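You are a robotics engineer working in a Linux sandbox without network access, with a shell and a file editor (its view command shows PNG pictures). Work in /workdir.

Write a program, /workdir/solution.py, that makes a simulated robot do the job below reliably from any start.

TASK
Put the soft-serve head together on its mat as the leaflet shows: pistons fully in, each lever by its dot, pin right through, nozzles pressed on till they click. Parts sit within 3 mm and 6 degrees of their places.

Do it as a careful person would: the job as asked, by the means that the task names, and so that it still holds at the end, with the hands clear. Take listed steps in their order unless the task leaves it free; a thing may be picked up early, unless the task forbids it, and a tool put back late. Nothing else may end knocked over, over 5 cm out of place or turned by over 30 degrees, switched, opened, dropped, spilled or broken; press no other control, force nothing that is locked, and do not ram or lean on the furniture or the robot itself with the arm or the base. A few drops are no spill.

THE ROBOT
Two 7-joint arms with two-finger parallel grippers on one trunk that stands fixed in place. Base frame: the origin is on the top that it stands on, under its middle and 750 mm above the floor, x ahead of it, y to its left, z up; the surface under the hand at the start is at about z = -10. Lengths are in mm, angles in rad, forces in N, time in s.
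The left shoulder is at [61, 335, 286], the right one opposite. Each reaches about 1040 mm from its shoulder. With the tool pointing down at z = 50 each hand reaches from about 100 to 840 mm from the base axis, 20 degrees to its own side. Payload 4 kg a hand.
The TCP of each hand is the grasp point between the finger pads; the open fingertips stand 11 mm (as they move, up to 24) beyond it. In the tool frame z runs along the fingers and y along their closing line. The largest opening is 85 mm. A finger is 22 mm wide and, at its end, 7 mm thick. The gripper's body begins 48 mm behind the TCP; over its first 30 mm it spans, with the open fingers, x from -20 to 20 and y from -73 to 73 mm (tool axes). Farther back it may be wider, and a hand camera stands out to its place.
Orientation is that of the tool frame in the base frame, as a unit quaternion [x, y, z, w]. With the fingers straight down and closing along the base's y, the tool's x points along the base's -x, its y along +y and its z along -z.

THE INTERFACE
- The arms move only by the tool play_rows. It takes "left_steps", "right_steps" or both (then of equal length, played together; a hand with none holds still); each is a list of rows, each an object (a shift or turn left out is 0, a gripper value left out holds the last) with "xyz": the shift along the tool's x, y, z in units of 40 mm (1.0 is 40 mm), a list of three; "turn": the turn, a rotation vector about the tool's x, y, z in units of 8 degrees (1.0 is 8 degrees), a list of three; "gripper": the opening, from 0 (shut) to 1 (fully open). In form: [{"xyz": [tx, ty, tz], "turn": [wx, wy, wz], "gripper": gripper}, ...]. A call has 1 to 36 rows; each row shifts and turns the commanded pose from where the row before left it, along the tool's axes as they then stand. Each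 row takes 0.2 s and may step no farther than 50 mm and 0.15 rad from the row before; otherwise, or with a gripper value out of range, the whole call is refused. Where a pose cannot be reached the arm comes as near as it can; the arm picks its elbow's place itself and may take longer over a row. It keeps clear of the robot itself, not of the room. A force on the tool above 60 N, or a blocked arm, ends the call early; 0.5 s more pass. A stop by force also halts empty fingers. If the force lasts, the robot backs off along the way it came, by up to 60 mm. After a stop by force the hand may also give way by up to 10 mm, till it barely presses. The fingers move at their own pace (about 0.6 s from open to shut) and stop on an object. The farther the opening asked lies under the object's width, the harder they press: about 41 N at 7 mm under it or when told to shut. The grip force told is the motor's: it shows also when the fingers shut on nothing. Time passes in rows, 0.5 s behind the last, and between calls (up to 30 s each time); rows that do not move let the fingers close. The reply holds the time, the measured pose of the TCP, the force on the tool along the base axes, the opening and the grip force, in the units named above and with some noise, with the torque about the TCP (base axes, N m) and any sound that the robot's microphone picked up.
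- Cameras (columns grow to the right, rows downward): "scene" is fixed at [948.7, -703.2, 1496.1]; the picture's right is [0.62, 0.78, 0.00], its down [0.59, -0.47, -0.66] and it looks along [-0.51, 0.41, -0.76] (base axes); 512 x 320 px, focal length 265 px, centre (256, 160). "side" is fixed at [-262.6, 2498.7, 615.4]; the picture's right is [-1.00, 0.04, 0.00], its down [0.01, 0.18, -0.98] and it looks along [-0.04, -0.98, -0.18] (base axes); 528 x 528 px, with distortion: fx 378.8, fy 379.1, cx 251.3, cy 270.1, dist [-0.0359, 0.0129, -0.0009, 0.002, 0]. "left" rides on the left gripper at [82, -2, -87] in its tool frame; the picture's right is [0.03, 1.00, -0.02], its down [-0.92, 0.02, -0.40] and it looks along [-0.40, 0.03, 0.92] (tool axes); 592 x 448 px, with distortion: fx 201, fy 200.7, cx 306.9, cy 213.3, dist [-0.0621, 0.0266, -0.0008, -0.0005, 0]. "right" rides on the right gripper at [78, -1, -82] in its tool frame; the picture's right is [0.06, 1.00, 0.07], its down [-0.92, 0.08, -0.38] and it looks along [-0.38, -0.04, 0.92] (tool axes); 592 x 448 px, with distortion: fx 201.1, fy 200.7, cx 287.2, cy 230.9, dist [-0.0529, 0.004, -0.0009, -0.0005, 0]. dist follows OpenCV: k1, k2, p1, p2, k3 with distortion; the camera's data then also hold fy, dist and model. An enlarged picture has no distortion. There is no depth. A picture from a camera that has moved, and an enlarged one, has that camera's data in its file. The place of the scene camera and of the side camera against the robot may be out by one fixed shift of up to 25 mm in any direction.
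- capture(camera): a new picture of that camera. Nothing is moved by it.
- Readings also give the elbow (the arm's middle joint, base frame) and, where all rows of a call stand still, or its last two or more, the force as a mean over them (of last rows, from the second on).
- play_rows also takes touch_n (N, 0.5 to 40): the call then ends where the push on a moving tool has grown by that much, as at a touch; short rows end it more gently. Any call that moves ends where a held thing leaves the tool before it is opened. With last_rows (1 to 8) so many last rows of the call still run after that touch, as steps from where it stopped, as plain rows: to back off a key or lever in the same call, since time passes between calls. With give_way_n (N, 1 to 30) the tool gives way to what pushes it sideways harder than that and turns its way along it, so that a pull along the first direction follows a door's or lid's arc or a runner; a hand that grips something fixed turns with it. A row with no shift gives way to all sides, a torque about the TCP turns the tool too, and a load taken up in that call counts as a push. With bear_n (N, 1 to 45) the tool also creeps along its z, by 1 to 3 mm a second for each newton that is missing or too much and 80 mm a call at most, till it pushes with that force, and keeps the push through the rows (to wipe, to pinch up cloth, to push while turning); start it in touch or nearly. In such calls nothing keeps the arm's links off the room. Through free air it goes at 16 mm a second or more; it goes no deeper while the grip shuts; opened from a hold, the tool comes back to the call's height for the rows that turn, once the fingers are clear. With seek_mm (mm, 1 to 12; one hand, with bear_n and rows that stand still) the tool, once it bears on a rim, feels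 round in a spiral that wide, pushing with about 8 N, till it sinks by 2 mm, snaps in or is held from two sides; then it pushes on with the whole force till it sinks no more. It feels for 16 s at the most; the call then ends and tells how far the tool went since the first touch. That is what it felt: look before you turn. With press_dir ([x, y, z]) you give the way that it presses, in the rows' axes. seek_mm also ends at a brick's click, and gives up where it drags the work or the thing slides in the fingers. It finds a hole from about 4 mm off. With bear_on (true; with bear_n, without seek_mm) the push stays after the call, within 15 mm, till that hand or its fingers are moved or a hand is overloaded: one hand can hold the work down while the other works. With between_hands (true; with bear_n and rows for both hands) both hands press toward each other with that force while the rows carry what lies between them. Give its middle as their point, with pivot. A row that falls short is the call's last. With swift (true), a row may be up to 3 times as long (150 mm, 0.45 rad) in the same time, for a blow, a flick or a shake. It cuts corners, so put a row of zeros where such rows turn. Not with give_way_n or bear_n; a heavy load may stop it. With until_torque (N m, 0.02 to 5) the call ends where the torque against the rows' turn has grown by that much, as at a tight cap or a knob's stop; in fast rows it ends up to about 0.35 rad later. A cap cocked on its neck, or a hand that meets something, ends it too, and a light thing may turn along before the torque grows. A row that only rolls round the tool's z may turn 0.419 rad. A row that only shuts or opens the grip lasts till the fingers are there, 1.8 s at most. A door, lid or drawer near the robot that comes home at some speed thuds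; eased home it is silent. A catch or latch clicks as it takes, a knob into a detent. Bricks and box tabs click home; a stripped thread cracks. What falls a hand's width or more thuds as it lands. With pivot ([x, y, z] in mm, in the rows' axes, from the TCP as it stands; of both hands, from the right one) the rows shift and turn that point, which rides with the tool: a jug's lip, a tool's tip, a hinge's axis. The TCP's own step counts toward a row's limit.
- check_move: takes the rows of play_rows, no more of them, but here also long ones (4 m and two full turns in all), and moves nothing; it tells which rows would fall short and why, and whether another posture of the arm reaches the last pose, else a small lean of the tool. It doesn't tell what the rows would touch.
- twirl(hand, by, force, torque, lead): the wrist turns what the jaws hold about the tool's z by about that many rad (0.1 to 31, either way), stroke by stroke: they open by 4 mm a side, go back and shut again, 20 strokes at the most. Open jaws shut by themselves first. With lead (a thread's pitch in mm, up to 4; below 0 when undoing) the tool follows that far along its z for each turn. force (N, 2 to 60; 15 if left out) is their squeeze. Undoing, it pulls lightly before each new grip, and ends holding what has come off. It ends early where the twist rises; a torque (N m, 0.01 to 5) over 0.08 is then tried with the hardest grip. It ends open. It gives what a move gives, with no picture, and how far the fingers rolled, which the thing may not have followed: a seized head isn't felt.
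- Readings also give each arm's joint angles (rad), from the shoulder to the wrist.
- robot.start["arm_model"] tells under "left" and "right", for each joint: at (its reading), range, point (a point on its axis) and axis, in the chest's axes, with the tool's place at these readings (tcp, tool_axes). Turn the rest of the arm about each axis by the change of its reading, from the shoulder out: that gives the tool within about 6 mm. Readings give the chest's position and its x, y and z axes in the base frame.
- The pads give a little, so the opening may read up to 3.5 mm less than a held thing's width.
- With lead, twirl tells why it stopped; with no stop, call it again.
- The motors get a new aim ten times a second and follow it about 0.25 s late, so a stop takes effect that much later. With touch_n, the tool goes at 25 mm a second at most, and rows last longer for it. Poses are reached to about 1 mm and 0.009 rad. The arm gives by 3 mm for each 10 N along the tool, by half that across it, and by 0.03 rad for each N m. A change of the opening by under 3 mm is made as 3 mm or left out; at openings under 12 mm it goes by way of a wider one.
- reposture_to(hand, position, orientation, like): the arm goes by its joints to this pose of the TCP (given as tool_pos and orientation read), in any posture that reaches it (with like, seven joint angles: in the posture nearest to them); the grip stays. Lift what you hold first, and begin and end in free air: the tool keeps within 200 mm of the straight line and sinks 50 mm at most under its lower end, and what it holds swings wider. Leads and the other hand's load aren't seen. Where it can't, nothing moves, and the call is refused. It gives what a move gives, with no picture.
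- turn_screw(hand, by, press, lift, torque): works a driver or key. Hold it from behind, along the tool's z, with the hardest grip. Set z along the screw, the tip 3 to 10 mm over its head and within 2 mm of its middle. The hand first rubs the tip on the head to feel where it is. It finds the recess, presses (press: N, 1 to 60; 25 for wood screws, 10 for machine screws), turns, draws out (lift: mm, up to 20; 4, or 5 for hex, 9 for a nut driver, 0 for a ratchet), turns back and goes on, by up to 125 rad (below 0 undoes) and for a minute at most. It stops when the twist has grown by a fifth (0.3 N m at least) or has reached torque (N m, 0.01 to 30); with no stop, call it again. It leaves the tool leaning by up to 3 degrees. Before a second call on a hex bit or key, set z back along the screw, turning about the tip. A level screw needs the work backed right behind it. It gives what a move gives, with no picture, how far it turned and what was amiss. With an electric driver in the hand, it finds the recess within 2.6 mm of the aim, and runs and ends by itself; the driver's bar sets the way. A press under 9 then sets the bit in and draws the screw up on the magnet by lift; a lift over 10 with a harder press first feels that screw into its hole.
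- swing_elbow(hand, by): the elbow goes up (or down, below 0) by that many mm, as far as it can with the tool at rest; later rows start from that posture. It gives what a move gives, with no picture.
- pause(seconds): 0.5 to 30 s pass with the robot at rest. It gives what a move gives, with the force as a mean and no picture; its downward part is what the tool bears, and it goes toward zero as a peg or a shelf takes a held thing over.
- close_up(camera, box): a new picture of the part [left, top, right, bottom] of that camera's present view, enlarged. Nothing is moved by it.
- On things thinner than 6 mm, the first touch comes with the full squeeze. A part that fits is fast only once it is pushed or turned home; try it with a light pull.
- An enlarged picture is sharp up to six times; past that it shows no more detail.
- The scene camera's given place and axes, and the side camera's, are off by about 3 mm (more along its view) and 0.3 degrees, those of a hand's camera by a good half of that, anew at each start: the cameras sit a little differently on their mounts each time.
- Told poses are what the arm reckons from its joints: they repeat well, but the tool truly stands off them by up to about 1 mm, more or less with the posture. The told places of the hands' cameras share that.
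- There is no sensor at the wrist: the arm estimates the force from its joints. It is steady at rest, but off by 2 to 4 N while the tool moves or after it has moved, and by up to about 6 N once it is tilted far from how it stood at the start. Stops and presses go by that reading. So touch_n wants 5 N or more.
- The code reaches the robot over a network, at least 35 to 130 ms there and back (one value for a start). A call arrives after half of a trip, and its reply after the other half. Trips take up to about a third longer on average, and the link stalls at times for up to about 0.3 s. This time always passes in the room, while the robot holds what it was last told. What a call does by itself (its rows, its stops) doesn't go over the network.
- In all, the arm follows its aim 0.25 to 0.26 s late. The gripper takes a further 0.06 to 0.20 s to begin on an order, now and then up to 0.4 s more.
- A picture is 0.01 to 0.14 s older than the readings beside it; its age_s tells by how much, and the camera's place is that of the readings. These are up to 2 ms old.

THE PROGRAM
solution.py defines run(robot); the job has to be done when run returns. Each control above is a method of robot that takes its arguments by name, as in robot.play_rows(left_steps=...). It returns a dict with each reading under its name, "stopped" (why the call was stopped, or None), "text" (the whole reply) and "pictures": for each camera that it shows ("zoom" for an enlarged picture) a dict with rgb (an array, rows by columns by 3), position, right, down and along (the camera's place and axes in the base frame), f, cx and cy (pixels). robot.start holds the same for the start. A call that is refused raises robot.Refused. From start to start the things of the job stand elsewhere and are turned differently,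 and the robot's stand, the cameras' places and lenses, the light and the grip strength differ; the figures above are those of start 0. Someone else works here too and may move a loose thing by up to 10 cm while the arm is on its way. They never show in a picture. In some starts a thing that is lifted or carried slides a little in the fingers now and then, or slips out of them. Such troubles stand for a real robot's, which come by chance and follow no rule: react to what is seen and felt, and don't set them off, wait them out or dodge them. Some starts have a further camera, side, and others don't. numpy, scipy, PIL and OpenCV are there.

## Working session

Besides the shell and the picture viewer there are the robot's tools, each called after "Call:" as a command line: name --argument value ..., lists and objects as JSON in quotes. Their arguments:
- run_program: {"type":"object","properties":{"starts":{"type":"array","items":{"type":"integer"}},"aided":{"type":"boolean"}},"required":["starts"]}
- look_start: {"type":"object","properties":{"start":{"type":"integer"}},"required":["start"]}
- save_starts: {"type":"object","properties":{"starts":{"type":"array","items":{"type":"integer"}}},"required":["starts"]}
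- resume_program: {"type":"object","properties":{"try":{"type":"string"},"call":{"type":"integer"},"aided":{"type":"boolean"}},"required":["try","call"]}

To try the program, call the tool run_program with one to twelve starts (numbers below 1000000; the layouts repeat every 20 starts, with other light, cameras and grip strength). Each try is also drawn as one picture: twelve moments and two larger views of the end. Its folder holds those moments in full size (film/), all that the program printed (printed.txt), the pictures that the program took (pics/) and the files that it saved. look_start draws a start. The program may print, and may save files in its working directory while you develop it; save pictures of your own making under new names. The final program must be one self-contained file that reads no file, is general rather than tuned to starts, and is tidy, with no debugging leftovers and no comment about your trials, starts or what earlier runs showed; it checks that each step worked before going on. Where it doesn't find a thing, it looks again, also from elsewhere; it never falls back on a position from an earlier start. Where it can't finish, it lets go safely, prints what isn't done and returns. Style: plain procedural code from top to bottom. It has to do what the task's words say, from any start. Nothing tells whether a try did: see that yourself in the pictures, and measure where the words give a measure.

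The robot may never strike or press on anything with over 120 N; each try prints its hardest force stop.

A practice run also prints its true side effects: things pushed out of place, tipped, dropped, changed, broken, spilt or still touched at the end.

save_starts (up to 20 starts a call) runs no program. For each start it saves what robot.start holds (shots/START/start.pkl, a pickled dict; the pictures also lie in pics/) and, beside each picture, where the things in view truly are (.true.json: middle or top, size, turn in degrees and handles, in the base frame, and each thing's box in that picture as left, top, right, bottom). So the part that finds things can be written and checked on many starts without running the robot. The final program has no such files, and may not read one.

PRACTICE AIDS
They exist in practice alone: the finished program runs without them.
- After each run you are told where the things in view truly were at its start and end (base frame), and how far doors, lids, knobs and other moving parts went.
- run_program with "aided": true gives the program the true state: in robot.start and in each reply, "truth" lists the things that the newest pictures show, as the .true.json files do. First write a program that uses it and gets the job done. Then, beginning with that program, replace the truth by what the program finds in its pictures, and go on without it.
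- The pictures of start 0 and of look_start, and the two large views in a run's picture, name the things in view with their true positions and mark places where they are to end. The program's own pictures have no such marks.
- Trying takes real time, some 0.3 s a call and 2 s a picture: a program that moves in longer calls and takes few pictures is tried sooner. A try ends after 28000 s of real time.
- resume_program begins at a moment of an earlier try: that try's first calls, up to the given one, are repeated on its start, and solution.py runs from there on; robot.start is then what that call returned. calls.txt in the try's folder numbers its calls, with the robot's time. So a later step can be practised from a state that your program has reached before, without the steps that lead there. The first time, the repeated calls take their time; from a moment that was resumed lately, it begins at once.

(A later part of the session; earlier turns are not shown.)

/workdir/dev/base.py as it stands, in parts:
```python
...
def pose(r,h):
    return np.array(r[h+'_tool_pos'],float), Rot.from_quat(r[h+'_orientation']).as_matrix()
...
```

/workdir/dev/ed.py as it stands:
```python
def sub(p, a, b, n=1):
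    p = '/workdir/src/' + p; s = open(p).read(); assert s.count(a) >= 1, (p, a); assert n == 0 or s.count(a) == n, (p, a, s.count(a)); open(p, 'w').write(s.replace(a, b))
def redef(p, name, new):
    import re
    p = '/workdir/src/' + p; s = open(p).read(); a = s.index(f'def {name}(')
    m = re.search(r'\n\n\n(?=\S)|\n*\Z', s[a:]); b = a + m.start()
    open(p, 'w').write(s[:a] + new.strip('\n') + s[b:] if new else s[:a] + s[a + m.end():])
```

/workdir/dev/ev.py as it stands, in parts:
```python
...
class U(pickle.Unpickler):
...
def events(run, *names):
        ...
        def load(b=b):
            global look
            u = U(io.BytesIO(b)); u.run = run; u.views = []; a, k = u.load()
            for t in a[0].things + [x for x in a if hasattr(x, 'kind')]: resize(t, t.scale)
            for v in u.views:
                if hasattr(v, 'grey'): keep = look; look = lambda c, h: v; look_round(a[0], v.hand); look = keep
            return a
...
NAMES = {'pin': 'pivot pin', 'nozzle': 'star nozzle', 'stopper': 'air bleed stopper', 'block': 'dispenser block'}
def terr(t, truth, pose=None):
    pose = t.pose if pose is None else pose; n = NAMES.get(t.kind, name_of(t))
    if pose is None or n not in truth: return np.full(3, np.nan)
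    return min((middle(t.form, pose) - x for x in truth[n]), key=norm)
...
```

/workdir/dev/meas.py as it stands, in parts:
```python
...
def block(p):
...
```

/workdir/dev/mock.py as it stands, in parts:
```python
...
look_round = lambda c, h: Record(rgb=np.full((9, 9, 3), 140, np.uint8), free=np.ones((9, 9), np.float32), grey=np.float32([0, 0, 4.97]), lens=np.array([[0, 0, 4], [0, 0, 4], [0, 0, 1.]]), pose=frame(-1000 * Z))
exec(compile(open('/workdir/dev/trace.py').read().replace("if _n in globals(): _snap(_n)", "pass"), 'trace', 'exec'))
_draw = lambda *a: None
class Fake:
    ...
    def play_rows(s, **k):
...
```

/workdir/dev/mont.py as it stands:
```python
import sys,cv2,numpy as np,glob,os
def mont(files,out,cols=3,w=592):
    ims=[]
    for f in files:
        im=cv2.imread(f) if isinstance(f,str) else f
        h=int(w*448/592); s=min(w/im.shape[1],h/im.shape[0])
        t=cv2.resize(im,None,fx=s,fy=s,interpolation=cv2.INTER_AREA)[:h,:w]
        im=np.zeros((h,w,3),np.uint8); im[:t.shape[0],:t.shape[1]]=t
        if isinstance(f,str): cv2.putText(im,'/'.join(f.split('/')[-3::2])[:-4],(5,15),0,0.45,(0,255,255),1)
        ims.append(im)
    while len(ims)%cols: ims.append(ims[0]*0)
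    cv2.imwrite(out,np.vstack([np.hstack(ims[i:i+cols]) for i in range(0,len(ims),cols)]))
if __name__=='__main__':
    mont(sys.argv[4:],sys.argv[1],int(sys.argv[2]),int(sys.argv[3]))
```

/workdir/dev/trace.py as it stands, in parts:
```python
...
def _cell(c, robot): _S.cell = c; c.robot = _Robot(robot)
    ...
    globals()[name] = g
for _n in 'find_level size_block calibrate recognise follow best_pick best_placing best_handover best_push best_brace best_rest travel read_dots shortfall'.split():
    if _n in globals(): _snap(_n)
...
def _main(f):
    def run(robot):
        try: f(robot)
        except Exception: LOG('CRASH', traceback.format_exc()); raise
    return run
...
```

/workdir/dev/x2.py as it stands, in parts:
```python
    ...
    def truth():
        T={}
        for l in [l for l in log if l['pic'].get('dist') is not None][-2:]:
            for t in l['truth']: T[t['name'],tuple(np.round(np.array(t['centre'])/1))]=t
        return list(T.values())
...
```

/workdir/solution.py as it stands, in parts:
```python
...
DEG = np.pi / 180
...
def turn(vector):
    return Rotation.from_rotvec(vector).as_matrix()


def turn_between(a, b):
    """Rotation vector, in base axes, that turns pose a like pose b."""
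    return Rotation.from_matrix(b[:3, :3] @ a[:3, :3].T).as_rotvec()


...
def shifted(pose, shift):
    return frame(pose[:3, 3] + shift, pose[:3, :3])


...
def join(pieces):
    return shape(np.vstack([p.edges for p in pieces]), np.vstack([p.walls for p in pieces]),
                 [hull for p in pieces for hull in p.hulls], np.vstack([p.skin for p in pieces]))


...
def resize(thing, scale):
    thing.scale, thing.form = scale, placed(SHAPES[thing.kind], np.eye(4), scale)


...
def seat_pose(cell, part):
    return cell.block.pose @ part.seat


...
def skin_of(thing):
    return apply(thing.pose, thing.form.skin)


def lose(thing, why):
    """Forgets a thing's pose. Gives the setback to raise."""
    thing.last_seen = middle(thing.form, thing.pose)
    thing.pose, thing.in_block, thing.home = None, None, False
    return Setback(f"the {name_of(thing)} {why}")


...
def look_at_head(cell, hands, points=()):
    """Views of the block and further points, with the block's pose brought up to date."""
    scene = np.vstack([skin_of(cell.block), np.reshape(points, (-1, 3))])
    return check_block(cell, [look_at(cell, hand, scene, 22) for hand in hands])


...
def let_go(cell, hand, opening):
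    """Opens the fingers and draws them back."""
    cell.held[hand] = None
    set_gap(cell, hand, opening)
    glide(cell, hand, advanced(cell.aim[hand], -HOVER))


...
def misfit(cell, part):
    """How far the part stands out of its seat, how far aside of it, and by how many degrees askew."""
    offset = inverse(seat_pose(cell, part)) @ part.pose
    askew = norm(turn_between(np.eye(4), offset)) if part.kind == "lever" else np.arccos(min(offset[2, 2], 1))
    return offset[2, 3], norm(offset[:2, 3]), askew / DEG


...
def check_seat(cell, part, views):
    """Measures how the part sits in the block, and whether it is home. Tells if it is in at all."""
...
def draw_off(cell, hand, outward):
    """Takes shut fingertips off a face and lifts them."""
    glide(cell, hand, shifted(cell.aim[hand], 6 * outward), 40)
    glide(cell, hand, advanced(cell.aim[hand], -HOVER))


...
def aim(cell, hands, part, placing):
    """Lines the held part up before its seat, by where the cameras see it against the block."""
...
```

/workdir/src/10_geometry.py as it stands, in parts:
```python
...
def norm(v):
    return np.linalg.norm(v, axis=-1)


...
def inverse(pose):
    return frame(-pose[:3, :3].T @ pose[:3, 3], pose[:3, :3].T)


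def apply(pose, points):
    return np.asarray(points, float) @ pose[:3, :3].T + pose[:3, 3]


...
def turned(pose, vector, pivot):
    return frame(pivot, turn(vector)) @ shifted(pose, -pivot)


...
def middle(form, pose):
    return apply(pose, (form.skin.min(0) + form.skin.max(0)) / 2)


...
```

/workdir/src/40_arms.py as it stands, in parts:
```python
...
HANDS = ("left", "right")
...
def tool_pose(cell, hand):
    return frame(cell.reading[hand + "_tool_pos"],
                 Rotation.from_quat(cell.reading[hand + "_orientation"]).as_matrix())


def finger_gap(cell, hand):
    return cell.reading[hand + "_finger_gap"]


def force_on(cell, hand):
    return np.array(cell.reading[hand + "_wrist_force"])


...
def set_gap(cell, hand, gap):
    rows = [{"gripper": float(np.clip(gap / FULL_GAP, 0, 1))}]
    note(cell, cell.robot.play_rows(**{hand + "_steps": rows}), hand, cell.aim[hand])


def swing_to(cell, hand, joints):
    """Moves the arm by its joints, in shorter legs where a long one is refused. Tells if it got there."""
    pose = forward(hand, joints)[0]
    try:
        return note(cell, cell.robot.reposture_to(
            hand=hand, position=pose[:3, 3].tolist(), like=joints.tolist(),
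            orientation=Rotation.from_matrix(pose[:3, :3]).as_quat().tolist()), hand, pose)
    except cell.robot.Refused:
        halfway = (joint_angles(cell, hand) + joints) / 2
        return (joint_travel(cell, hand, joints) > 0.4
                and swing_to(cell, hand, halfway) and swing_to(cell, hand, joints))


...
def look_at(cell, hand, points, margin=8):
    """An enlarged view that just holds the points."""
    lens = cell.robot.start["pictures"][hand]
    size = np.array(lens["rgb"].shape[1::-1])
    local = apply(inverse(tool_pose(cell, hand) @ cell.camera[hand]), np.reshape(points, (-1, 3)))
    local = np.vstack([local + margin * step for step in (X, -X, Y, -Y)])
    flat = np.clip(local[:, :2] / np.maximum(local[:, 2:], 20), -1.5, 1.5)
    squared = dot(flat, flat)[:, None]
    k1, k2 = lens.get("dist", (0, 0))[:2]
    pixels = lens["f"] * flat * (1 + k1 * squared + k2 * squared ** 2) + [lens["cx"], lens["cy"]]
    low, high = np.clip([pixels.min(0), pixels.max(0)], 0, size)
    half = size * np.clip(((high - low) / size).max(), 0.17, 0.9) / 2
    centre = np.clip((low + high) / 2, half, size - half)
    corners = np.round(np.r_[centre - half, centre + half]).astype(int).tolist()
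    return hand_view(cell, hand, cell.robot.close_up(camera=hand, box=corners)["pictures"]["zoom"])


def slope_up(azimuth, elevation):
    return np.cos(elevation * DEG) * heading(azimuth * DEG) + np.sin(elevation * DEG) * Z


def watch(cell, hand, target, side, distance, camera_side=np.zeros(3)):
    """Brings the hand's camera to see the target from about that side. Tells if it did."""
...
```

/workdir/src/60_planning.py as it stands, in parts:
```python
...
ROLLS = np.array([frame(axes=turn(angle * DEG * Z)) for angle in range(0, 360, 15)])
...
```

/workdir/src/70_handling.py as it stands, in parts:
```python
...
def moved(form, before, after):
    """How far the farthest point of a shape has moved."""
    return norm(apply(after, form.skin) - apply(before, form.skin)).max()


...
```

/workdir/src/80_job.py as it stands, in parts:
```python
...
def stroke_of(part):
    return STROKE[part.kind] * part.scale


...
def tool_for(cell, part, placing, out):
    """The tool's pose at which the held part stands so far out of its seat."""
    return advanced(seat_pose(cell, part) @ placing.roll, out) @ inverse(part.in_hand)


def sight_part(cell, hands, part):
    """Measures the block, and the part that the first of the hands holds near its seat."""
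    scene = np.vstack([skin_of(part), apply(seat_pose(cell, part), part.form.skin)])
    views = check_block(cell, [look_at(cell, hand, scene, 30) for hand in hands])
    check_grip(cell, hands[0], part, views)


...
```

```bash
cd /workdir && R=runs/016_start25; python dev/mont.py v/a.jpg 3 440 $R/o0337.jpg $R/o0341.jpg $R/o0346.jpg $R/o0353.jpg $R/o0381.jpg $R/o0386.jpg; grep -n "TEXT" $R/log.txt | grep -v "changed by as much" | cut -c1-220 | head; grep " #3[4-7][0-9] " $R/log.txt | grep glide | sed 's/ c[0-9]* [. ]*/ /' | cut -c1-140 | head -16
```

```text
143: 259.6 #181 c63 . . .  TEXT play_rows stopped in row 13 (left hand): the held thing left the tool; the commanded pose is now the measured one
 457.1 #340 glide right 16 9 True off [-0.92 -2.88 -0.89] F [-1.38 -3.61 -0.7 ] oth [1.47 1.35 0.7 ] seat[-0.95 -0.96  6.98] tilt[-0.08  0.3
 475.9 #356 glide right 16 9 True off [-0.39 -5.21 -0.41] F [-0.25 -5.74 -0.2 ] oth [ 0.72  1.91 -0.2 ] [ 499.9 -220.8   50.2]
 476.7 #357 glide right 16 False off [-0.28 -6.3  -0.91] F [-0.56 -6.39  0.2 ] oth [1.15 3.86 0.4 ] [ 500.  -218.9   49.7]
 477.8 #358 glide right 16 True off [ 0.41 -4.55 -0.51] F [ -1.73 -14.61   1.4 ] oth [1.76 7.51 1.2 ] [ 500.7 -214.1   50.1]
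 478.6 #359 glide right 16 True off [-0.6  -6.27 -0.21] F [ -2.89 -17.26   2.4 ] oth [1.22 9.12 2.3 ] [ 499.7 -212.9   50.4]
 479.4 #360 glide right 16 True off [-1.11 -8.07 -0.31] F [ -2.12 -18.71   2.3 ] oth [ 1.98 10.62  2.2 ] [ 499.2 -211.7   50.3]
 480.1 #361 glide right 16 True off [ -0.58 -10.35  -0.61] F [ -3.55 -22.42   1.9 ] oth [ 2.24 10.98  2.5 ] [ 499.7 -210.9   50. ]
 480.9 #362 glide right 16 True off [ -1.36 -11.9   -0.11] F [ -4.54 -24.08   2.  ] oth [ 2.41 12.58  2.2 ] [ 499.  -209.5   50.5]
 481.7 #363 glide right 16 True off [ -1.54 -14.16  -0.31] F [ -7.04 -26.91   3.1 ] oth [ 2.62 13.25  2.9 ] [ 498.8 -208.8   50.3]
 482.5 #364 glide right 16 True off [ -1.51 -13.92  -0.21] F [ -5.41 -27.48   1.4 ] oth [ 3.5  17.87  4.6 ] [ 498.8 -205.5   50.4]
 483.2 #365 glide right 16 True off [ -1.48 -16.72  -0.31] F [ -5.92 -31.15   2.2 ] oth [ 3.43 18.08  4.2 ] [ 498.9 -205.3   50.3]
 484.0 #366 glide right 25 True off [ -1.49 -12.38  -0.61] F [ -5.29 -25.58   0.6 ] oth [ 3.51 17.97  4.9 ] [ 498.8 -205.4   50. ]
 484.8 #367 glide right 25 True off [-1.41 -8.85 -0.81] F [ -4.5  -21.45   0.3 ] oth [ 3.56 17.65  4.6 ] [ 498.9 -205.5   49.8]
 485.6 #368 glide right 25 True off [-1.44 -5.99 -0.81] F [ -4.5  -17.19  -0.4 ] oth [ 3.48 17.77  4.5 ] [ 498.9 -205.7   49.8]
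 486.3 #369 glide right 25 True off [-1.35 -3.66 -0.91] F [ -4.33 -14.38  -0.8 ] oth [ 3.69 17.84  4.6 ] [ 499.  -205.8   49.7]
 487.1 #370 glide right 25 True off [-1.1  -1.96 -0.91] F [ -3.99 -11.7   -1.1 ] oth [ 3.59 17.85  4.7 ] [ 499.2 -206.2   49.7][ WARN:0@0.019] global loadsave.cpp:275 findDecoder imread_('runs/016_start25/o0353.jpg'): can't open/read file: check file path/integrity
Traceback (most recent call last):
  File "/workdir/dev/mont.py", line 14, in <module>
    mont(sys.argv[4:],sys.argv[1],int(sys.argv[2]),int(sys.argv[3]))
    ~~~~^^^^^^^^^^^^^^^^^^^^^^^^^^^^^^^^^^^^^^^^^^^^^^^^^^^^^^^^^^^^
  File "/workdir/dev/mont.py", line 6, in mont
    h=int(w*448/592); s=min(w/im.shape[1],h/im.shape[0])
                              ^^^^^^^^
AttributeError: 'NoneType' object has no attribute 'shape'
```

View /workdir/v/a.jpg

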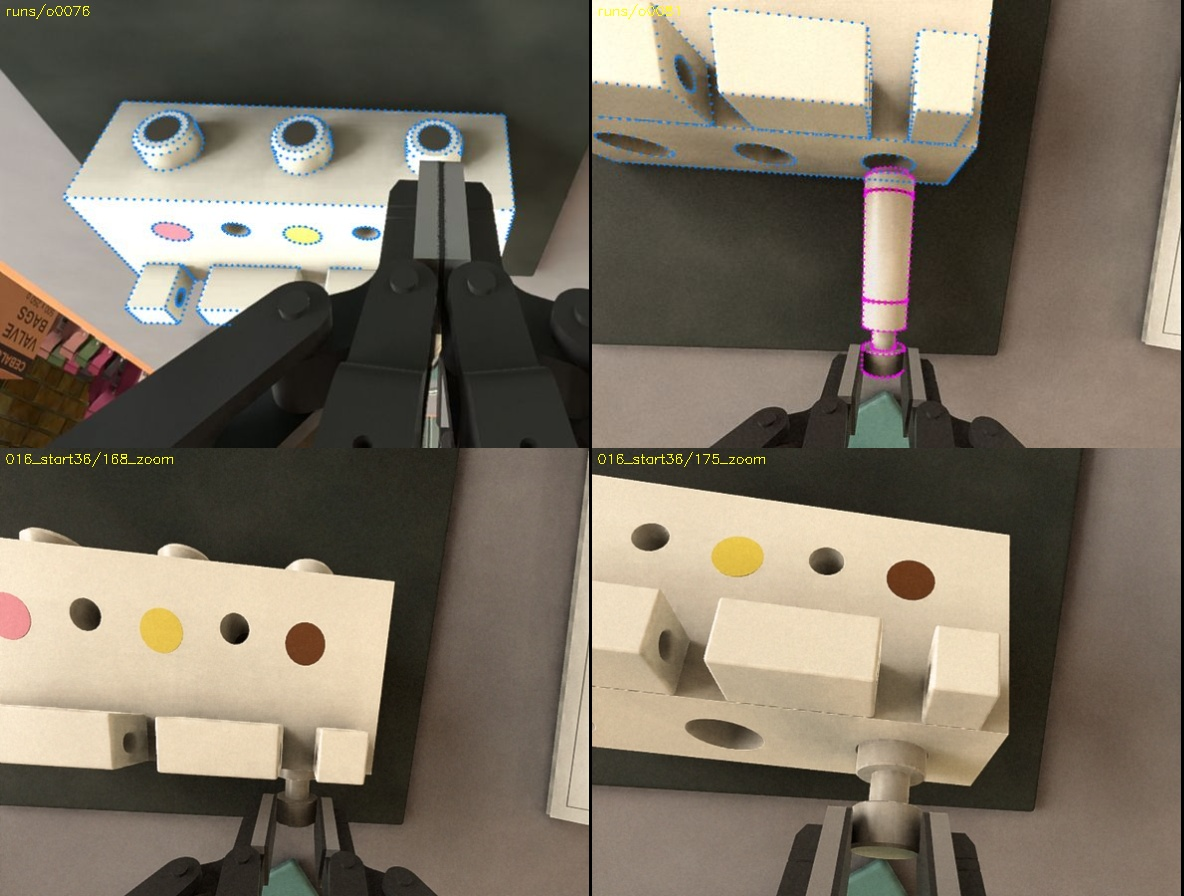

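```bash
cd /workdir && R=runs/016_start25; python dev/mont.py v/a.jpg 3 440 $R/o0337.jpg $R/o0346.jpg $R/o0354.jpg $R/o0381.jpg $R/o0386.jpg $R/o0390.jpg; ls $R/o03[4-9]*
```

```text
runs/016_start25/o0341.jpg
runs/016_start25/o0346.jpg
runs/016_start25/o0351.jpg
runs/016_start25/o0354.jpg
runs/016_start25/o0381.jpg
runs/016_start25/o0385.jpg
runs/016_start25/o0386.jpg
runs/016_start25/o0389.jpg
runs/016_start25/o0390.jpg
runs/016_start25/o0393.jpg
runs/016_start25/o0394.jpg
runs/016_start25/o0397.jpg
```

View /workdir/v/a.jpg

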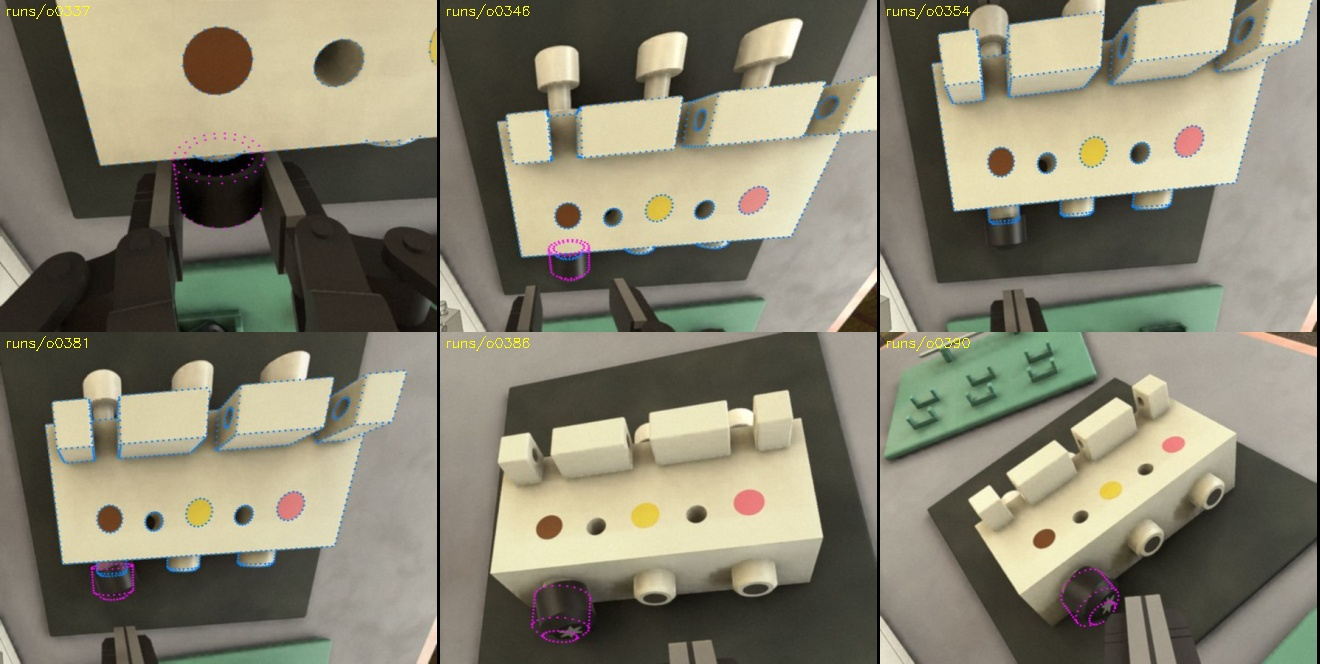

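```bash
cd /workdir && R=runs/016_start25; ls $R/pics/*.true.json | sed -n '100p'; python - <<'E'
import json,glob,numpy as np
fs=sorted(glob.glob('/workdir/runs/016_start25/pics/*.true.json'))
d=json.load(open(fs[100])); print(type(d), d if isinstance(d,list) and len(str(d))<1500 else str(d)[:1500])
E
sed -n '356,358p' $R/calls.txt | cut -c1-300
```

```text
356 475.9 s play_rows
357 476.7 s play_rows
358 477.8 s play_rowsls: cannot access 'runs/016_start25/pics/*.true.json': No such file or directory
Traceback (most recent call last):
  File "<stdin>", line 3, in <module>
IndexError: list index out of range
```

```bash
cd /workdir && cat shots/0/pics/*right*.true.json | head -c 900; echo; cat > /tmp/q.py <<'E'
exec(open('/workdir/dev/ev.py').read())
for e in events('016_start25','follow'):
    if e.n in (75,91,96,144,165,180,186,233,276,297,318,337,341,346,381,386):
        a=e.load(); cell,t=a[:2]
        if t.kind=='block': continue
        B=cell.block.pose.copy(); B[:3,3]-=terr(cell.block,e.truth)
        S=B@t.seat
        c=min((apply(inverse(S),x) for x in e.truth[NAMES.get(t.kind,t.kind)]),key=lambda v:norm(v[:2]))
        print(e.n,t.kind,c-middle(t.form,np.eye(4)))
E
python /tmp/q.py
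```

```text
{"time_s": 0.0, "things": [{"name": "piston", "centre": [423.0, 436.0, 16.0], "size": [21.0, 21.0, 90.0], "yaw": 57.0, "tilt": 90, "foot_top_z": [4.0, 28.0]}, {"name": "piston", "centre": [384.0, 376.0, 16.0], "size": [21.0, 21.0, 90.0], "yaw": -123.0, "tilt": 90, "foot_top_z": [4.0, 28.0]}, {"name": "piston", "centre": [345.0, 316.0, 16.0], "size": [21.0, 21.0, 90.0], "yaw": -123.0, "tilt": 90, "foot_top_z": [4.0, 28.0]}, {"name": "pivot pin", "centre": [297.0, 431.0, 16.0], "size": [15.0, 15.0, 163.0], "yaw": -33.0, "tilt": 90, "foot_top_z": [7.0, 25.0]}, {"name": "brown lever", "centre": [561.0, -207.0, -2.0], "size": [16.0, 36.0, 88.0], "yaw": -57.0, "tilt": 90, "foot_top_z": [-12.0, 8.0], "box": [426, 215, 454, 248]}, {"name": "yellow lever", "centre": [842.0, -96.0, 8.0], "size": [16.0, 36.0, 88.0], "yaw": 9.0, "tilt": 94, "foot_top_z": [-13.0, 29.0], "box": [426, 327, 469, 344]}, 
75 piston [ 0.15  1.13 70.3 ]
91 piston [ 0.66  0.13 61.83]
96 piston [ 0.42  0.13 61.69]
144 piston [0.38 0.13 0.32]
165 piston [ 0.5   0.13 71.32]
180 piston [0.1  0.13 0.3 ]
180 piston [0.1  0.13 0.3 ]
186 piston [ 0.2   1.13 40.91]
233 piston [ 0.08  1.13 37.16]
276 piston [0.35 0.13 0.3 ]
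297 piston [ 0.29  0.13 70.85]
318 piston [-0.12  0.13 -0.01]
337 nozzle [-0.05  1.87 14.87]
341 nozzle [0.08 0.87 8.48]
346 nozzle [0.17 0.87 8.58]
381 nozzle [2.42 0.87 4.08]
386 nozzle [2.47 0.87 4.14]
```

```bash
cd /workdir && R=runs/016_start25; python dev/mont.py v/a.jpg 2 592 $R/o0091.jpg $R/o0185.jpg; cat dev/xcommon.py; python - <<'E'
import cv2,glob
f=sorted(glob.glob('/workdir/v/*leaf*')+glob.glob('/workdir/v/*Leaf*')); print(f)
E
```

```text
import pickle
np.set_printoptions(precision=2,suppress=True,linewidth=170)
def xcell(robot):
    cell=Record(robot=robot,reading=robot.start,things=[],held={h:None for h in HANDS},table=-10,mount={h:np.zeros(6) for h in HANDS},camera={h:camera_in_tool(robot.start,h) for h in HANDS},leaflet=Record(pose=None))
    return cell
def go(cell,h,p):
    q,c=postures(h,[p]); assert np.isfinite(c[0]),q
    swing_to(cell,h,q[0])
def extra(r): return {k:v for k,v in r.items() if not k.startswith(('left_','right_','chest','text','truth','pictures','time','left joints','right joints')) and v is not None}
[]
```

View /workdir/v/a.jpg

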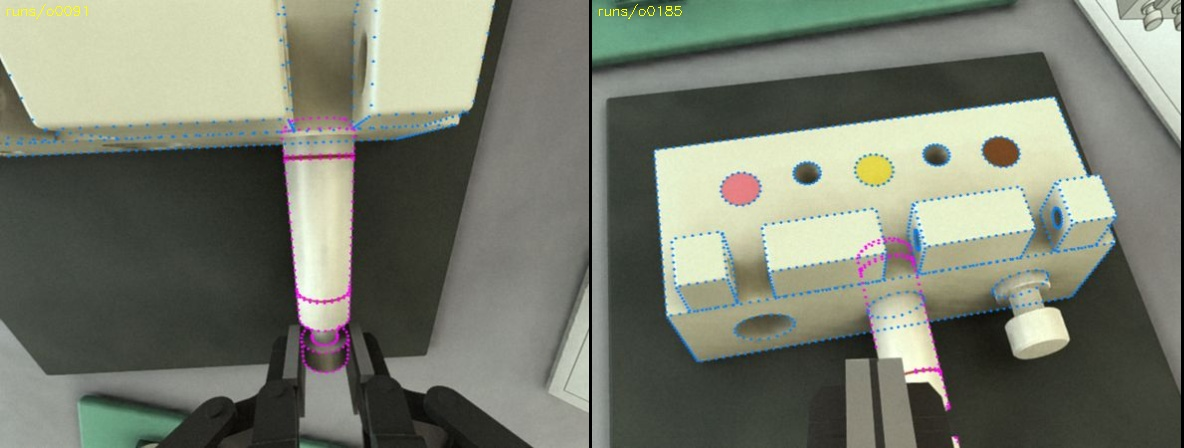

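```bash
cd /workdir && python - <<'E'
exec(open('/workdir/dev/ed.py').read())
redef('40_arms.py','note','''
def note(cell, reply, goals):
    """Keeps a move's readings and the poses now commanded. A held part goes along, unless it has slipped out."""
    cell.reading = reply
    cell.clicks += "click" in reply["text"]
    arrived = not reply["stopped"] and all(
        norm(tool_pose(cell, hand)[:3, 3] - goal[:3, 3]) < 6 + 1.2 * norm(force_on(cell, hand))
        for hand, goal in goals.items())
    cell.aim.update(goals if arrived else {hand: tool_pose(cell, hand) for hand in goals})
    for holder, part in cell.held.items():
        if part:
            part.pose = tool_pose(cell, holder) @ part.in_hand
            if finger_gap(cell, holder) < 0.3 * part.width:
                cell.held[holder] = None
                raise lose(part, "slipped out of the fingers")
    return arrived
''')
redef('40_arms.py','glide','''
def glide_together(cell, goals, speed, **stops):
    """Moves the tools straight to their poses. Tells if they got there."""
    ways = {hand: inverse(cell.aim[hand]) @ goal for hand, goal in goals.items()}
    ways = {hand: (way[:3, 3], turn_between(np.eye(4), way)) for hand, way in ways.items()}
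    count = min(36, 1 + int(max(max(norm(shift) / (0.2 * speed), norm(twist) / 0.1) for shift, twist in ways.values())))
    rows = {hand + "_steps": [{"xyz": (shift @ turn(twist * i / count) / count / 40).tolist(),
                               "turn": (twist / count / (8 * DEG)).tolist()} for i in range(count)]
            for hand, (shift, twist) in ways.items()}
    return note(cell, cell.robot.play_rows(**rows, **stops), goals)


def glide(cell, hand, goal, speed=120, **stops):
    return glide_together(cell, {hand: goal}, speed, **stops)
''')
sub('40_arms.py','rows}), hand, cell.aim[hand])','rows}), {})')
sub('40_arms.py','.tolist()), hand, pose)','.tolist()), {hand: pose})')
sub('40_arms.py','''    lens = cell.robot.start["pictures"][hand]
''','''    lens = cell.robot.start["pictures"][hand]
''')
s=open('dev/trace.py').read()
s=s.replace("read_dots shortfall'","read_dots fit_part insert press_home'")
open('dev/trace.py','w').write(s)
E
cat > dev/resume.py <<'E'
"""resume.py RUN CALL SCRIPT: builds solution.py that rebuilds the cell of that moment and calls go(cell, args)"""
exec(open('/workdir/dev/ev.py').read())
import base64
run, call, script = sys.argv[1], int(sys.argv[2]), sys.argv[3]
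e = [e for e in events(run) if e.n <= call][-1]; cell = e.load()[0]; print('snapshot', e.name, e.n)
for t in cell.things: t.form = None
lens = {}
for h in HANDS:
    lens[h] = json.load(open(sorted(glob.glob(f'/workdir/runs/{run}/pics/*_{h}.json'))[0]))
blob = base64.b64encode(pickle.dumps((cell, lens))).decode()
src = ''.join(open(f).read() for f in sorted(glob.glob('/workdir/src/*.py'))) + open('/workdir/dev/trace.py').read() + '\n' + open(f'/workdir/dev/{script}.py').read()
src += f'''
def _resumed(robot):
    import base64
    cell, lens = pickle.loads(base64.b64decode({blob!r}))
    for t in cell.things: resize(t, t.scale)
    _cell(cell, robot); _S.n = {call}
    cell.robot.start = dict(robot.start, pictures={{h: dict(lens[h], rgb=np.zeros((448, 592, 3))) for h in HANDS}})
    cell.reading = robot.start
    go(cell)
run = _main(_resumed)
'''
open('/workdir/solution.py', 'w').write(src)
E
cat > dev/x7.py <<'E'
def go(cell):
    part=cell.held['right']; way=-seat_pose(cell,part)[:3,2]; A=cell.block.pose[:3,:3]
    s0=dict(cell.aim); s0['right']=shifted(s0['right'],1.0*Z)
    def show(tag):
        print(tag,'out %.1f'%misfit(cell,part)[0],'R',(tool_pose(cell,'right')-s0['right'])[:3,3]@A,force_on(cell,'right')@A,'L',(tool_pose(cell,'left')-s0['left'])[:3,3]@A,force_on(cell,'left')@A,finger_gap(cell,'right'),cell.clicks)
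    glide(cell,'right',s0['right'])
    b=0
    for s in range(10,60,4):
        glide_together(cell,{'right':shifted(s0['right'],s*way),'left':shifted(s0['left'],-b*way)},16)
        show(s)
        lag=(cell.aim['right']-tool_pose(cell,'right'))[:3,3]@way; b=max(0,lag-2)
        if cell.clicks or -force_on(cell,'right')@way>50: print([l for l in cell.reading['text'].splitlines() if not l.startswith(('left','right'))]); break
    glide_together(cell,{h:shifted(s0[h],((tool_pose(cell,h)-s0[h])[:3,3]@way)*way) for h in HANDS},50); show('rel')
    look_at_head(cell,['right'],skin_of(part)); show('seen')
    let_go(cell,'right',part.width+12); draw_off(cell,'left',way)
    check_seat(cell,part,look_at_head(cell,['right'],skin_of(part)))
    for az,el,d in ((-90,85,150),(-90,60,150),(-130,60,150),(180,60,150)):
        watch(cell,'right',seat_pose(cell,part)[:3,3],A@slope_up(az,el),d)
        v=look_at_head(cell,['right'],skin_of(part)); check_seat(cell,part,[look_at(cell,'right',skin_of(part),12)])
    r=cell.robot.capture(camera='right'); print([t for t in r['truth'] if t['name'] in('star nozzle','dispenser block')])
E
python dev/resume.py 016_start25 337 x7
```

```text
snapshot follow 337
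```

Call:
resume_program --try "016_start25" --call 337 --aided true

```text
start 25: the program ran to its end; ended at 489 s after 36 calls; force stops 1, the hardest at 62 N; side effects: none; picture: runs/017_start25/film.png
truly, at the start (base frame, mm): piston middle [609.0, 226.0, 24.0], turned 165.0 degrees; piston middle [535.0, 246.0, 24.0], turned -15.0 degrees; piston middle [464.0, 265.0, 24.0], turned 165.0 degrees; pivot pin middle [563.0, 350.0, 24.0], turned -105.0 degrees; brown lever middle [549.0, -287.0, 26.0], turned 129.0 degrees; yellow lever middle [734.0, -393.0, 10.0], turned 73.0 degrees; pink lever middle [597.0, -301.0, 15.0], turned -149.0 degrees; air bleed stopper middle [540.0, -416.0, 25.0], turned 160.0 degrees; air bleed stopper middle [767.0, -255.0, 15.0], turned -73.0 degrees; star nozzle middle [682.0, -205.0, 26.0], turned -79.0 degrees; star nozzle middle [609.0, -222.0, 26.0], turned -62.0 degrees; star nozzle middle [536.0, -239.0, 26.0], turned -43.0 degrees; soft-serve head leaflet middle [303.0, -109.0, 130.0], turned 110.0 degrees; dispenser block middle [566.0, -40.0, 37.0], turned 9.0 degrees; rubber bar mat middle [562.0, -18.0, 0.0], turned 99.0 degrees; lever drying board middle [627.0, -286.0, 17.0], turned 103.0 degrees
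truly, at the end (base frame, mm): piston middle [616.0, -21.0, 27.0], turned 10.0 degrees; piston middle [513.0, -40.0, 27.0], turned 10.0 degrees; piston middle [565.0, -30.0, 27.0], turned 10.0 degrees; pivot pin middle [563.0, 350.0, 24.0], turned -105.0 degrees; brown lever middle [549.0, -287.0, 26.0], turned 129.0 degrees; yellow lever middle [734.0, -393.0, 10.0], turned 72.0 degrees; pink lever middle [597.0, -301.0, 15.0], turned -149.0 degrees; air bleed stopper middle [540.0, -416.0, 25.0], turned 160.0 degrees; air bleed stopper middle [767.0, -255.0, 15.0], turned -73.0 degrees; star nozzle middle [682.0, -205.0, 26.0], turned -79.0 degrees; star nozzle middle [525.0, -105.0, 28.0], turned 11.0 degrees; star nozzle middle [536.0, -239.0, 26.0], turned -43.0 degrees; dispenser block middle [569.0, -54.0, 37.0], turned 10.0 degrees; rubber bar mat middle [563.0, -18.0, 0.0], turned 99.0 degrees; lever drying board middle [627.0, -286.0, 17.0], turned 103.0 degrees; soft-serve head leaflet middle [303.0, -109.0, 130.0], turned 110.0 degrees
10 out 7.6 R [-0.35  8.4  -1.72] [-0.6  -3.24 -1.2 ] L [0.08 0.45 0.23] [1.55 1.24 0.7 ] 28.8 0
14 out 6.2 R [-0.9   9.82 -1.12] [-2.78 -5.69 -1.4 ] L [0.33 1.22 0.03] [1.72 3.24 0.7 ] 28.8 0
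18 out 5.1 R [-1.   10.96 -1.42] [-2.36 -8.92 -0.5 ] L [0.72 1.14 0.23] [0.86 6.86 1.5 ] 28.8 0
22 out 3.6 R [-1.1  12.6  -0.92] [ -2.06 -12.23  -0.9 ] L [0.72 1.14 0.13] [ 0.34 11.73  2.8 ] 28.8 0
26 out 3.4 R [-1.06 12.8  -0.82] [ -2.12 -16.39  -0.1 ] L [0.7  1.05 0.13] [-0.93 15.32  3.9 ] 28.8 0
30 out 2.4 R [-1.16 13.94 -1.42] [ -1.56 -19.95  -0.9 ] L [0.73 0.63 0.53] [-3.08 21.83  6.7 ] 28.8 0
34 out 1.8 R [-1.24 14.56 -1.52] [ -2.47 -24.87   0.5 ] L [0.71 0.54 0.53] [-4.19 26.81  8.  ] 28.8 0
38 out 1.8 R [-1.23 14.66 -1.62] [ -2.71 -28.38   0.7 ] L [0.79 0.42 0.63] [-5.58 31.95 10.1 ] 28.8 0
42 out 1.6 R [-1.19 14.86 -1.52] [ -3.69 -33.08   1.8 ] L [0.76 0.22 0.73] [-7.44 38.91 12.3 ] 28.8 0
46 out -0.9 R [-0.81 17.43 -1.72] [ -3.35 -35.69   0.1 ] L [0.84 0.11 0.83] [-9.28 45.45 14.6 ] 28.8 0
50 out -1.0 R [-0.78 17.63 -1.22] [ -4.56 -41.67   2.1 ] L [0.95 0.19 0.73] [-9.56 47.23 14.7 ] 28.8 0
54 out -1.3 R [-0.61 18.   -1.22] [ -6.51 -43.95   4.6 ] L [ 1.51 -0.12  0.53] [-10.64  52.92  16.  ] 28.8 0
58 out -1.1 R [-0.43 17.87 -1.72] [-0.87 -1.97  1.6 ] L [1.3  0.43 1.23] [0.67 4.15 2.2 ] 28.8 0
rel out -1.2 R [-0.34 17.24 -2.02] [-0.6  -1.62 -4.4 ] L [ 1.49  0.9  -0.27] [1.87 3.52 3.5 ] 28.8 0
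seen out 1.2 R [-0.34 17.24 -2.02] [-0.6  -1.62 -4.4 ] L [ 1.49  0.9  -0.27] [1.87 3.52 3.5 ] 28.8 0
[{'name': 'star nozzle', 'centre': [682.0, -205.0, 26.0], 'size': [30.0, 30.0, 23.0], 'yaw': -79.0, 'tilt': 90, 'foot_top_z': [7.0, 44.0]}, {'name': 'star nozzle', 'centre': [525.0, -105.0, 28.0], 'size': [30.0, 30.0, 23.0], 'yaw': 11.0, 'tilt': 88, 'foot_top_z': [9.0, 46.0]}, {'name': 'star nozzle', 'centre': [536.0, -239.0, 26.0], 'size': [30.0, 30.0, 23.0], 'yaw': -43.0, 'tilt': 90, 'foot_top_z': [8.0, 44.0]}, {'name': 'dispenser block', 'centre': [569.0, -54.0, 37.0], 'size': [166.0, 68.0, 84.0], 'yaw': 10.0, 'tilt': 90, 'foot_top_z': [3.0, 71.0]}]
```

```bash
cd /workdir && R=runs/017_start25; grep TEXT $R/log.txt | cut -c1-250; python dev/lg.py 017_start25 0 9999 'follow block|TEXT'; ls $R $R/pics | tr '\n' ' ' | cut -c1-600; grep -rhi "sound\|heard\|click\|thud" runs/*/log.txt runs/*/printed.txt | cut -c1-200 | head -5
```

```text
 464.1 #348 c1  TEXT play_rows heard: snap
 467.0 #351 c1  TEXT play_rows stopped in row 2 (left hand): the force on the tool passed its limit at 62 N (the readings are from after the stop); the commanded pose is now the mea
469 #353 let_go right 40.8 
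474 #358 f nozzle NO 0.15 g9 err[0.2 0 -1.1] seat[-0.2 -1 1.3] tilt[0.4 0.6]
479 #362 f nozzle 0.51 g9 err[0 0.8 -0.1] seat[0.1 0.4 0.5] tilt[0.2 0.8]
482 #365 f nozzle 0.60 g9 err[0 0.4 -0.4] seat[-0.1 -0.1 0.6] tilt[1 1.1]
483 #368 f nozzle 0.53 g9 err[-0.4 0.7 -0.5] seat[-0.2 0.3 0.4] tilt[1.1 -0.5]
488 #372 f nozzle 0.52 g9 err[1.1 0.6 -1.2] seat[0.9 -1.6 1.2] tilt[-0.9 2.7]
runs/017_start25: calls.txt events.pkl film film.png log.txt o0353.jpg o0358.jpg o0361.jpg o0362.jpg o0364.jpg o0365.jpg o0367.jpg o0368.jpg o0371.jpg o0372.jpg pics printed.txt solution.py  runs/017_start25/pics: 374_zoom.json 374_zoom.png 391_zoom.json 391_zoom.png 396_zoom.json 396_zoom.png 399_zoom.json 399_zoom.png 400_zoom.json 400_zoom.png 402_zoom.json 402_zoom.png 403_zoom.json 403_zoom.png 406_zoom.json 406_zoom.png 407_zoom.json 407_zoom.png 410_zoom.json 410_zoom.png 411_zoom.json 411_zoom.png 412_right.json 412_right.png 
 269.9 #133 c78 .  HEARD reposture_to {} stopped (left hand): the arm was blocked; the commanded pose is now the measured one
 277.1 #135 c78 .  HEARD reposture_to {} stopped (left hand): the arm was blocked (hand on something outside); the commanded pose is now the measured one
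 464.1 #348 c1  TEXT play_rows heard: snap
```

```bash
cd /workdir && cat > dev/x8.py <<'E'
def go(cell):
    part=cell.held['left']; h='left'
    placing=Record(roll=ROLLS[np.argmin([norm(turn_between(seat_pose(cell,part)@R,part.pose)) for R in ROLLS])],short=0)
    def T(out,dx=0,dy=0,tw=(0,0,0)):
        S=seat_pose(cell,part)
        return turned(shifted(tool_for(cell,part,placing,out),S[:3,:3]@(dx,dy,0)),S[:3,:3]@(DEG*np.array(tw)),apply(S,stroke_of(part)*Z))
    def st():
        S=seat_pose(cell,part); return '%.0f/%.0f'%(misfit(cell,part)[0],(force_on(cell,h)-rest)@S[:3,2])
    for dx,dy,tw in [(0,0,(0,0,0)),(0,-.7,(0,0,0)),(0,-1.4,(0,0,0)),(0,-2.1,(0,0,0)),(0,.7,(0,0,0)),(.8,-.7,(0,0,0)),(-.8,-.7,(0,0,0)),(1.6,-.7,(0,0,0)),(-1.6,-.7,(0,0,0)),(0,-.7,(1.5,0,0)),(0,-.7,(-1.5,0,0)),(0,-.7,(0,1.5,0)),(0,0,(0,0,0)),(0,.7,(0,0,0))]:
        glide(cell,h,T(70,dx,dy,tw)); rest=force_on(cell,h); s=[]
        ok=glide(cell,h,T(28,dx,dy,tw),16,touch_n=9); s.append(st()); S=seat_pose(cell,part)
        s.append(str(((tool_pose(cell,h)-T(28,dx,dy,tw))[:3,3]@S[:3,:2]).round(1)))
        if not ok:
            for w in [(0,0,0),(0,0,5),(0,0,-5),(1,0,0),(-1,0,0),(0,1,0),(0,-1,0),(0,0,0)]:
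                glide(cell,h,T(misfit(cell,part)[0]-6,dx,dy,np.add(tw,w)),16); s.append(st())
        glide(cell,h,T(74,dx,dy,tw),30); s.append('back '+st())
        b=cell.block.pose; p=part.pose; sight_part(cell,[h],part)
        print(dx,dy,tw,' '.join(s),'blk',((cell.block.pose-b)[:3,3]).round(1),'%.1f'%moved(part.form,p,part.pose))
E
python dev/resume.py 016_start25 75 x8
```

```text
snapshot follow 75
```

Call:
resume_program --try "016_start25" --call 75 --aided true

```text
start 25: the program crashed; ended at 172 s after 24 calls; force stops 0; side effects: head piston is still touched; picture: runs/018_start25/film.png
truly, at the start (base frame, mm): piston middle [609.0, 226.0, 24.0], turned 165.0 degrees; piston middle [535.0, 246.0, 24.0], turned -15.0 degrees; piston middle [464.0, 265.0, 24.0], turned 165.0 degrees; pivot pin middle [563.0, 350.0, 24.0], turned -105.0 degrees; brown lever middle [549.0, -287.0, 26.0], turned 129.0 degrees; yellow lever middle [734.0, -393.0, 10.0], turned 73.0 degrees; pink lever middle [597.0, -301.0, 15.0], turned -149.0 degrees; air bleed stopper middle [540.0, -416.0, 25.0], turned 160.0 degrees; air bleed stopper middle [767.0, -255.0, 15.0], turned -73.0 degrees; star nozzle middle [682.0, -205.0, 26.0], turned -79.0 degrees; star nozzle middle [609.0, -222.0, 26.0], turned -62.0 degrees; star nozzle middle [536.0, -239.0, 26.0], turned -43.0 degrees; soft-serve head leaflet middle [303.0, -109.0, 130.0], turned 110.0 degrees; dispenser block middle [566.0, -40.0, 37.0], turned 9.0 degrees; rubber bar mat middle [562.0, -18.0, 0.0], turned 99.0 degrees; lever drying board middle [627.0, -286.0, 17.0], turned 103.0 degrees
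truly, at the end (base frame, mm): piston middle [609.0, 226.0, 24.0], turned 165.0 degrees; piston middle [493.0, 67.0, 27.0], turned 7.0 degrees; piston middle [464.0, 265.0, 24.0], turned 165.0 degrees; pivot pin middle [563.0, 350.0, 24.0], turned -105.0 degrees; brown lever middle [549.0, -287.0, 26.0], turned 129.0 degrees; yellow lever middle [734.0, -393.0, 10.0], turned 73.0 degrees; pink lever middle [597.0, -301.0, 15.0], turned -149.0 degrees; air bleed stopper middle [540.0, -416.0, 25.0], turned 160.0 degrees; air bleed stopper middle [767.0, -255.0, 15.0], turned -73.0 degrees; star nozzle middle [682.0, -205.0, 26.0], turned -79.0 degrees; star nozzle middle [609.0, -222.0, 26.0], turned -62.0 degrees; star nozzle middle [536.0, -239.0, 26.0], turned -43.0 degrees; dispenser block middle [553.0, 17.0, 37.0], turned 10.0 degrees; rubber bar mat middle [562.0, -18.0, 0.0], turned 99.0 degrees; piston drying board middle [545.0, 280.0, 12.0], turned 75.0 degrees; lever drying board middle [627.0, -286.0, 17.0], turned 103.0 degrees
0 0 (0, 0, 0) 62/0 [ 0.6 -1.1] 62/9 59/6 53/0 49/4 49/9 48/10 48/9 47/10 back 71/-4 blk [-7.1 18.4  0.4] 2.3
Traceback (most recent call last):
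  File "solution.py", line 1958, in run
    try: f(robot)
         ~^^^^^^^
  File "solution.py", line 1989, in _resumed
    go(cell)
    ~~^^^^^^
  File "solution.py", line 1979, in go
    b=cell.block.pose; p=part.pose; sight_part(cell,[h],part)
                                    ~~~~~~~~~~^^^^^^^^^^^^^^^
  File "solution.py", line 1644, in sight_part
    views = check_block(cell, [look_at(cell, hand, scene, 30) for hand in hands])
  File "solution.py", line 1368, in check_block
    raise lose(block, "is no longer where it stood")
<run_path>.Setback: the block is no longer where it stood
```

```bash
cd /workdir && cat > dev/x8.py <<'E'
def go(cell):
    part=cell.held['left']; h='left'
    placing=Record(roll=ROLLS[np.argmin([norm(turn_between(seat_pose(cell,part)@R,part.pose)) for R in ROLLS])],short=0)
    def T(out,dx=0,dy=0,tw=(0,0,0)):
        S=seat_pose(cell,part)
        return turned(shifted(tool_for(cell,part,placing,out),S[:3,:3]@(dx,dy,0)),S[:3,:3]@(DEG*np.array(tw)),apply(S,stroke_of(part)*Z))
    glide(cell,h,T(70,0,-.7,(0,0,-5))); ok=glide(cell,h,T(40,0,-.7,(0,0,-5)),16,touch_n=9); print(ok,misfit(cell,part))
    for dx,dy,rolls in [(0,-.7,np.arange(-5,21,2.5)),(0,-.7,np.arange(-5,-21,-2.5)),(0,.5,[-5,-2.5,0,2.5,5]),(0,-2,[-5,-2.5,0,2.5,5]),(1.5,-.7,[-5,-2.5,0,2.5,5]),(-1.5,-.7,[-5,-2.5,0,2.5,5])]:
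        s=[]
        for r in rolls:
            o=misfit(cell,part)[0]
            glide(cell,h,T(o,dx,dy,(0,0,r)),30); glide(cell,h,T(o-4,dx,dy,(0,0,r)),30); o1=misfit(cell,part)[0]
            glide(cell,h,T(o,dx,dy,(0,0,r)),30)
            s.append('%g:%.1f'%(r,o-o1))
        print(dx,dy,' '.join(s),'%.0f'%o)
E
python dev/resume.py 016_start25 75 x8
```

```text
snapshot follow 75
```

Call:
resume_program --try "016_start25" --call 75 --aided true

```text
start 25: the program ran to its end; ended at 242 s after 116 calls; force stops 0; side effects: head block is still touched; head piston is still touched; picture: runs/019_start25/film.png
truly, at the start (base frame, mm): piston middle [609.0, 226.0, 24.0], turned 165.0 degrees; piston middle [535.0, 246.0, 24.0], turned -15.0 degrees; piston middle [464.0, 265.0, 24.0], turned 165.0 degrees; pivot pin middle [563.0, 350.0, 24.0], turned -105.0 degrees; brown lever middle [549.0, -287.0, 26.0], turned 129.0 degrees; yellow lever middle [734.0, -393.0, 10.0], turned 73.0 degrees; pink lever middle [597.0, -301.0, 15.0], turned -149.0 degrees; air bleed stopper middle [540.0, -416.0, 25.0], turned 160.0 degrees; air bleed stopper middle [767.0, -255.0, 15.0], turned -73.0 degrees; star nozzle middle [682.0, -205.0, 26.0], turned -79.0 degrees; star nozzle middle [609.0, -222.0, 26.0], turned -62.0 degrees; star nozzle middle [536.0, -239.0, 26.0], turned -43.0 degrees; soft-serve head leaflet middle [303.0, -109.0, 130.0], turned 110.0 degrees; dispenser block middle [566.0, -40.0, 37.0], turned 9.0 degrees; rubber bar mat middle [562.0, -18.0, 0.0], turned 99.0 degrees; lever drying board middle [627.0, -286.0, 17.0], turned 103.0 degrees
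truly, at the end (base frame, mm): piston middle [609.0, 226.0, 24.0], turned 165.0 degrees; piston middle [504.0, 11.0, 28.0], turned 9.0 degrees; piston middle [464.0, 265.0, 24.0], turned 165.0 degrees; pivot pin middle [563.0, 350.0, 24.0], turned -105.0 degrees; brown lever middle [549.0, -287.0, 26.0], turned 129.0 degrees; yellow lever middle [734.0, -393.0, 10.0], turned 73.0 degrees; pink lever middle [597.0, -301.0, 15.0], turned -149.0 degrees; air bleed stopper middle [540.0, -416.0, 25.0], turned 160.0 degrees; air bleed stopper middle [767.0, -255.0, 15.0], turned -73.0 degrees; star nozzle middle [682.0, -205.0, 26.0], turned -79.0 degrees; star nozzle middle [609.0, -222.0, 26.0], turned -62.0 degrees; star nozzle middle [536.0, -239.0, 26.0], turned -43.0 degrees; dispenser block middle [565.0, -41.0, 37.0], turned 9.0 degrees; rubber bar mat middle [562.0, -18.0, 0.0], turned 99.0 degrees; lever drying board middle [627.0, -286.0, 17.0], turned 103.0 degrees; soft-serve head leaflet middle [303.0, -109.0, 130.0], turned 110.0 degrees
True (np.float64(39.60613993355116), np.float64(0.9971692639460815), np.float64(0.202041014458948))
0 -0.7 -5:3.9 -2.5:4.4 0:0.6 2.5:-0.1 5:0.2 7.5:-0.1 10:-0.2 12.5:-0.2 15:4.1 17.5:4.3 20:3.9 39
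0 -0.7 -5:4.1 -7.5:4.2 -10:3.8 -12.5:3.9 -15:3.6 -17.5:3.9 -20:4.5 41
0 0.5 -5:4.7 -2.5:4.0 0:0.4 2.5:0.2 5:0.0 41
0 -2 -5:4.0 -2.5:3.9 0:1.8 2.5:1.5 5:1.4 40
1.5 -0.7 -5:4.0 -2.5:4.2 0:4.2 2.5:0.4 5:0.9 39
-1.5 -0.7 -5:4.0 -2.5:4.4 0:0.0 2.5:0.6 5:0.1 37
```

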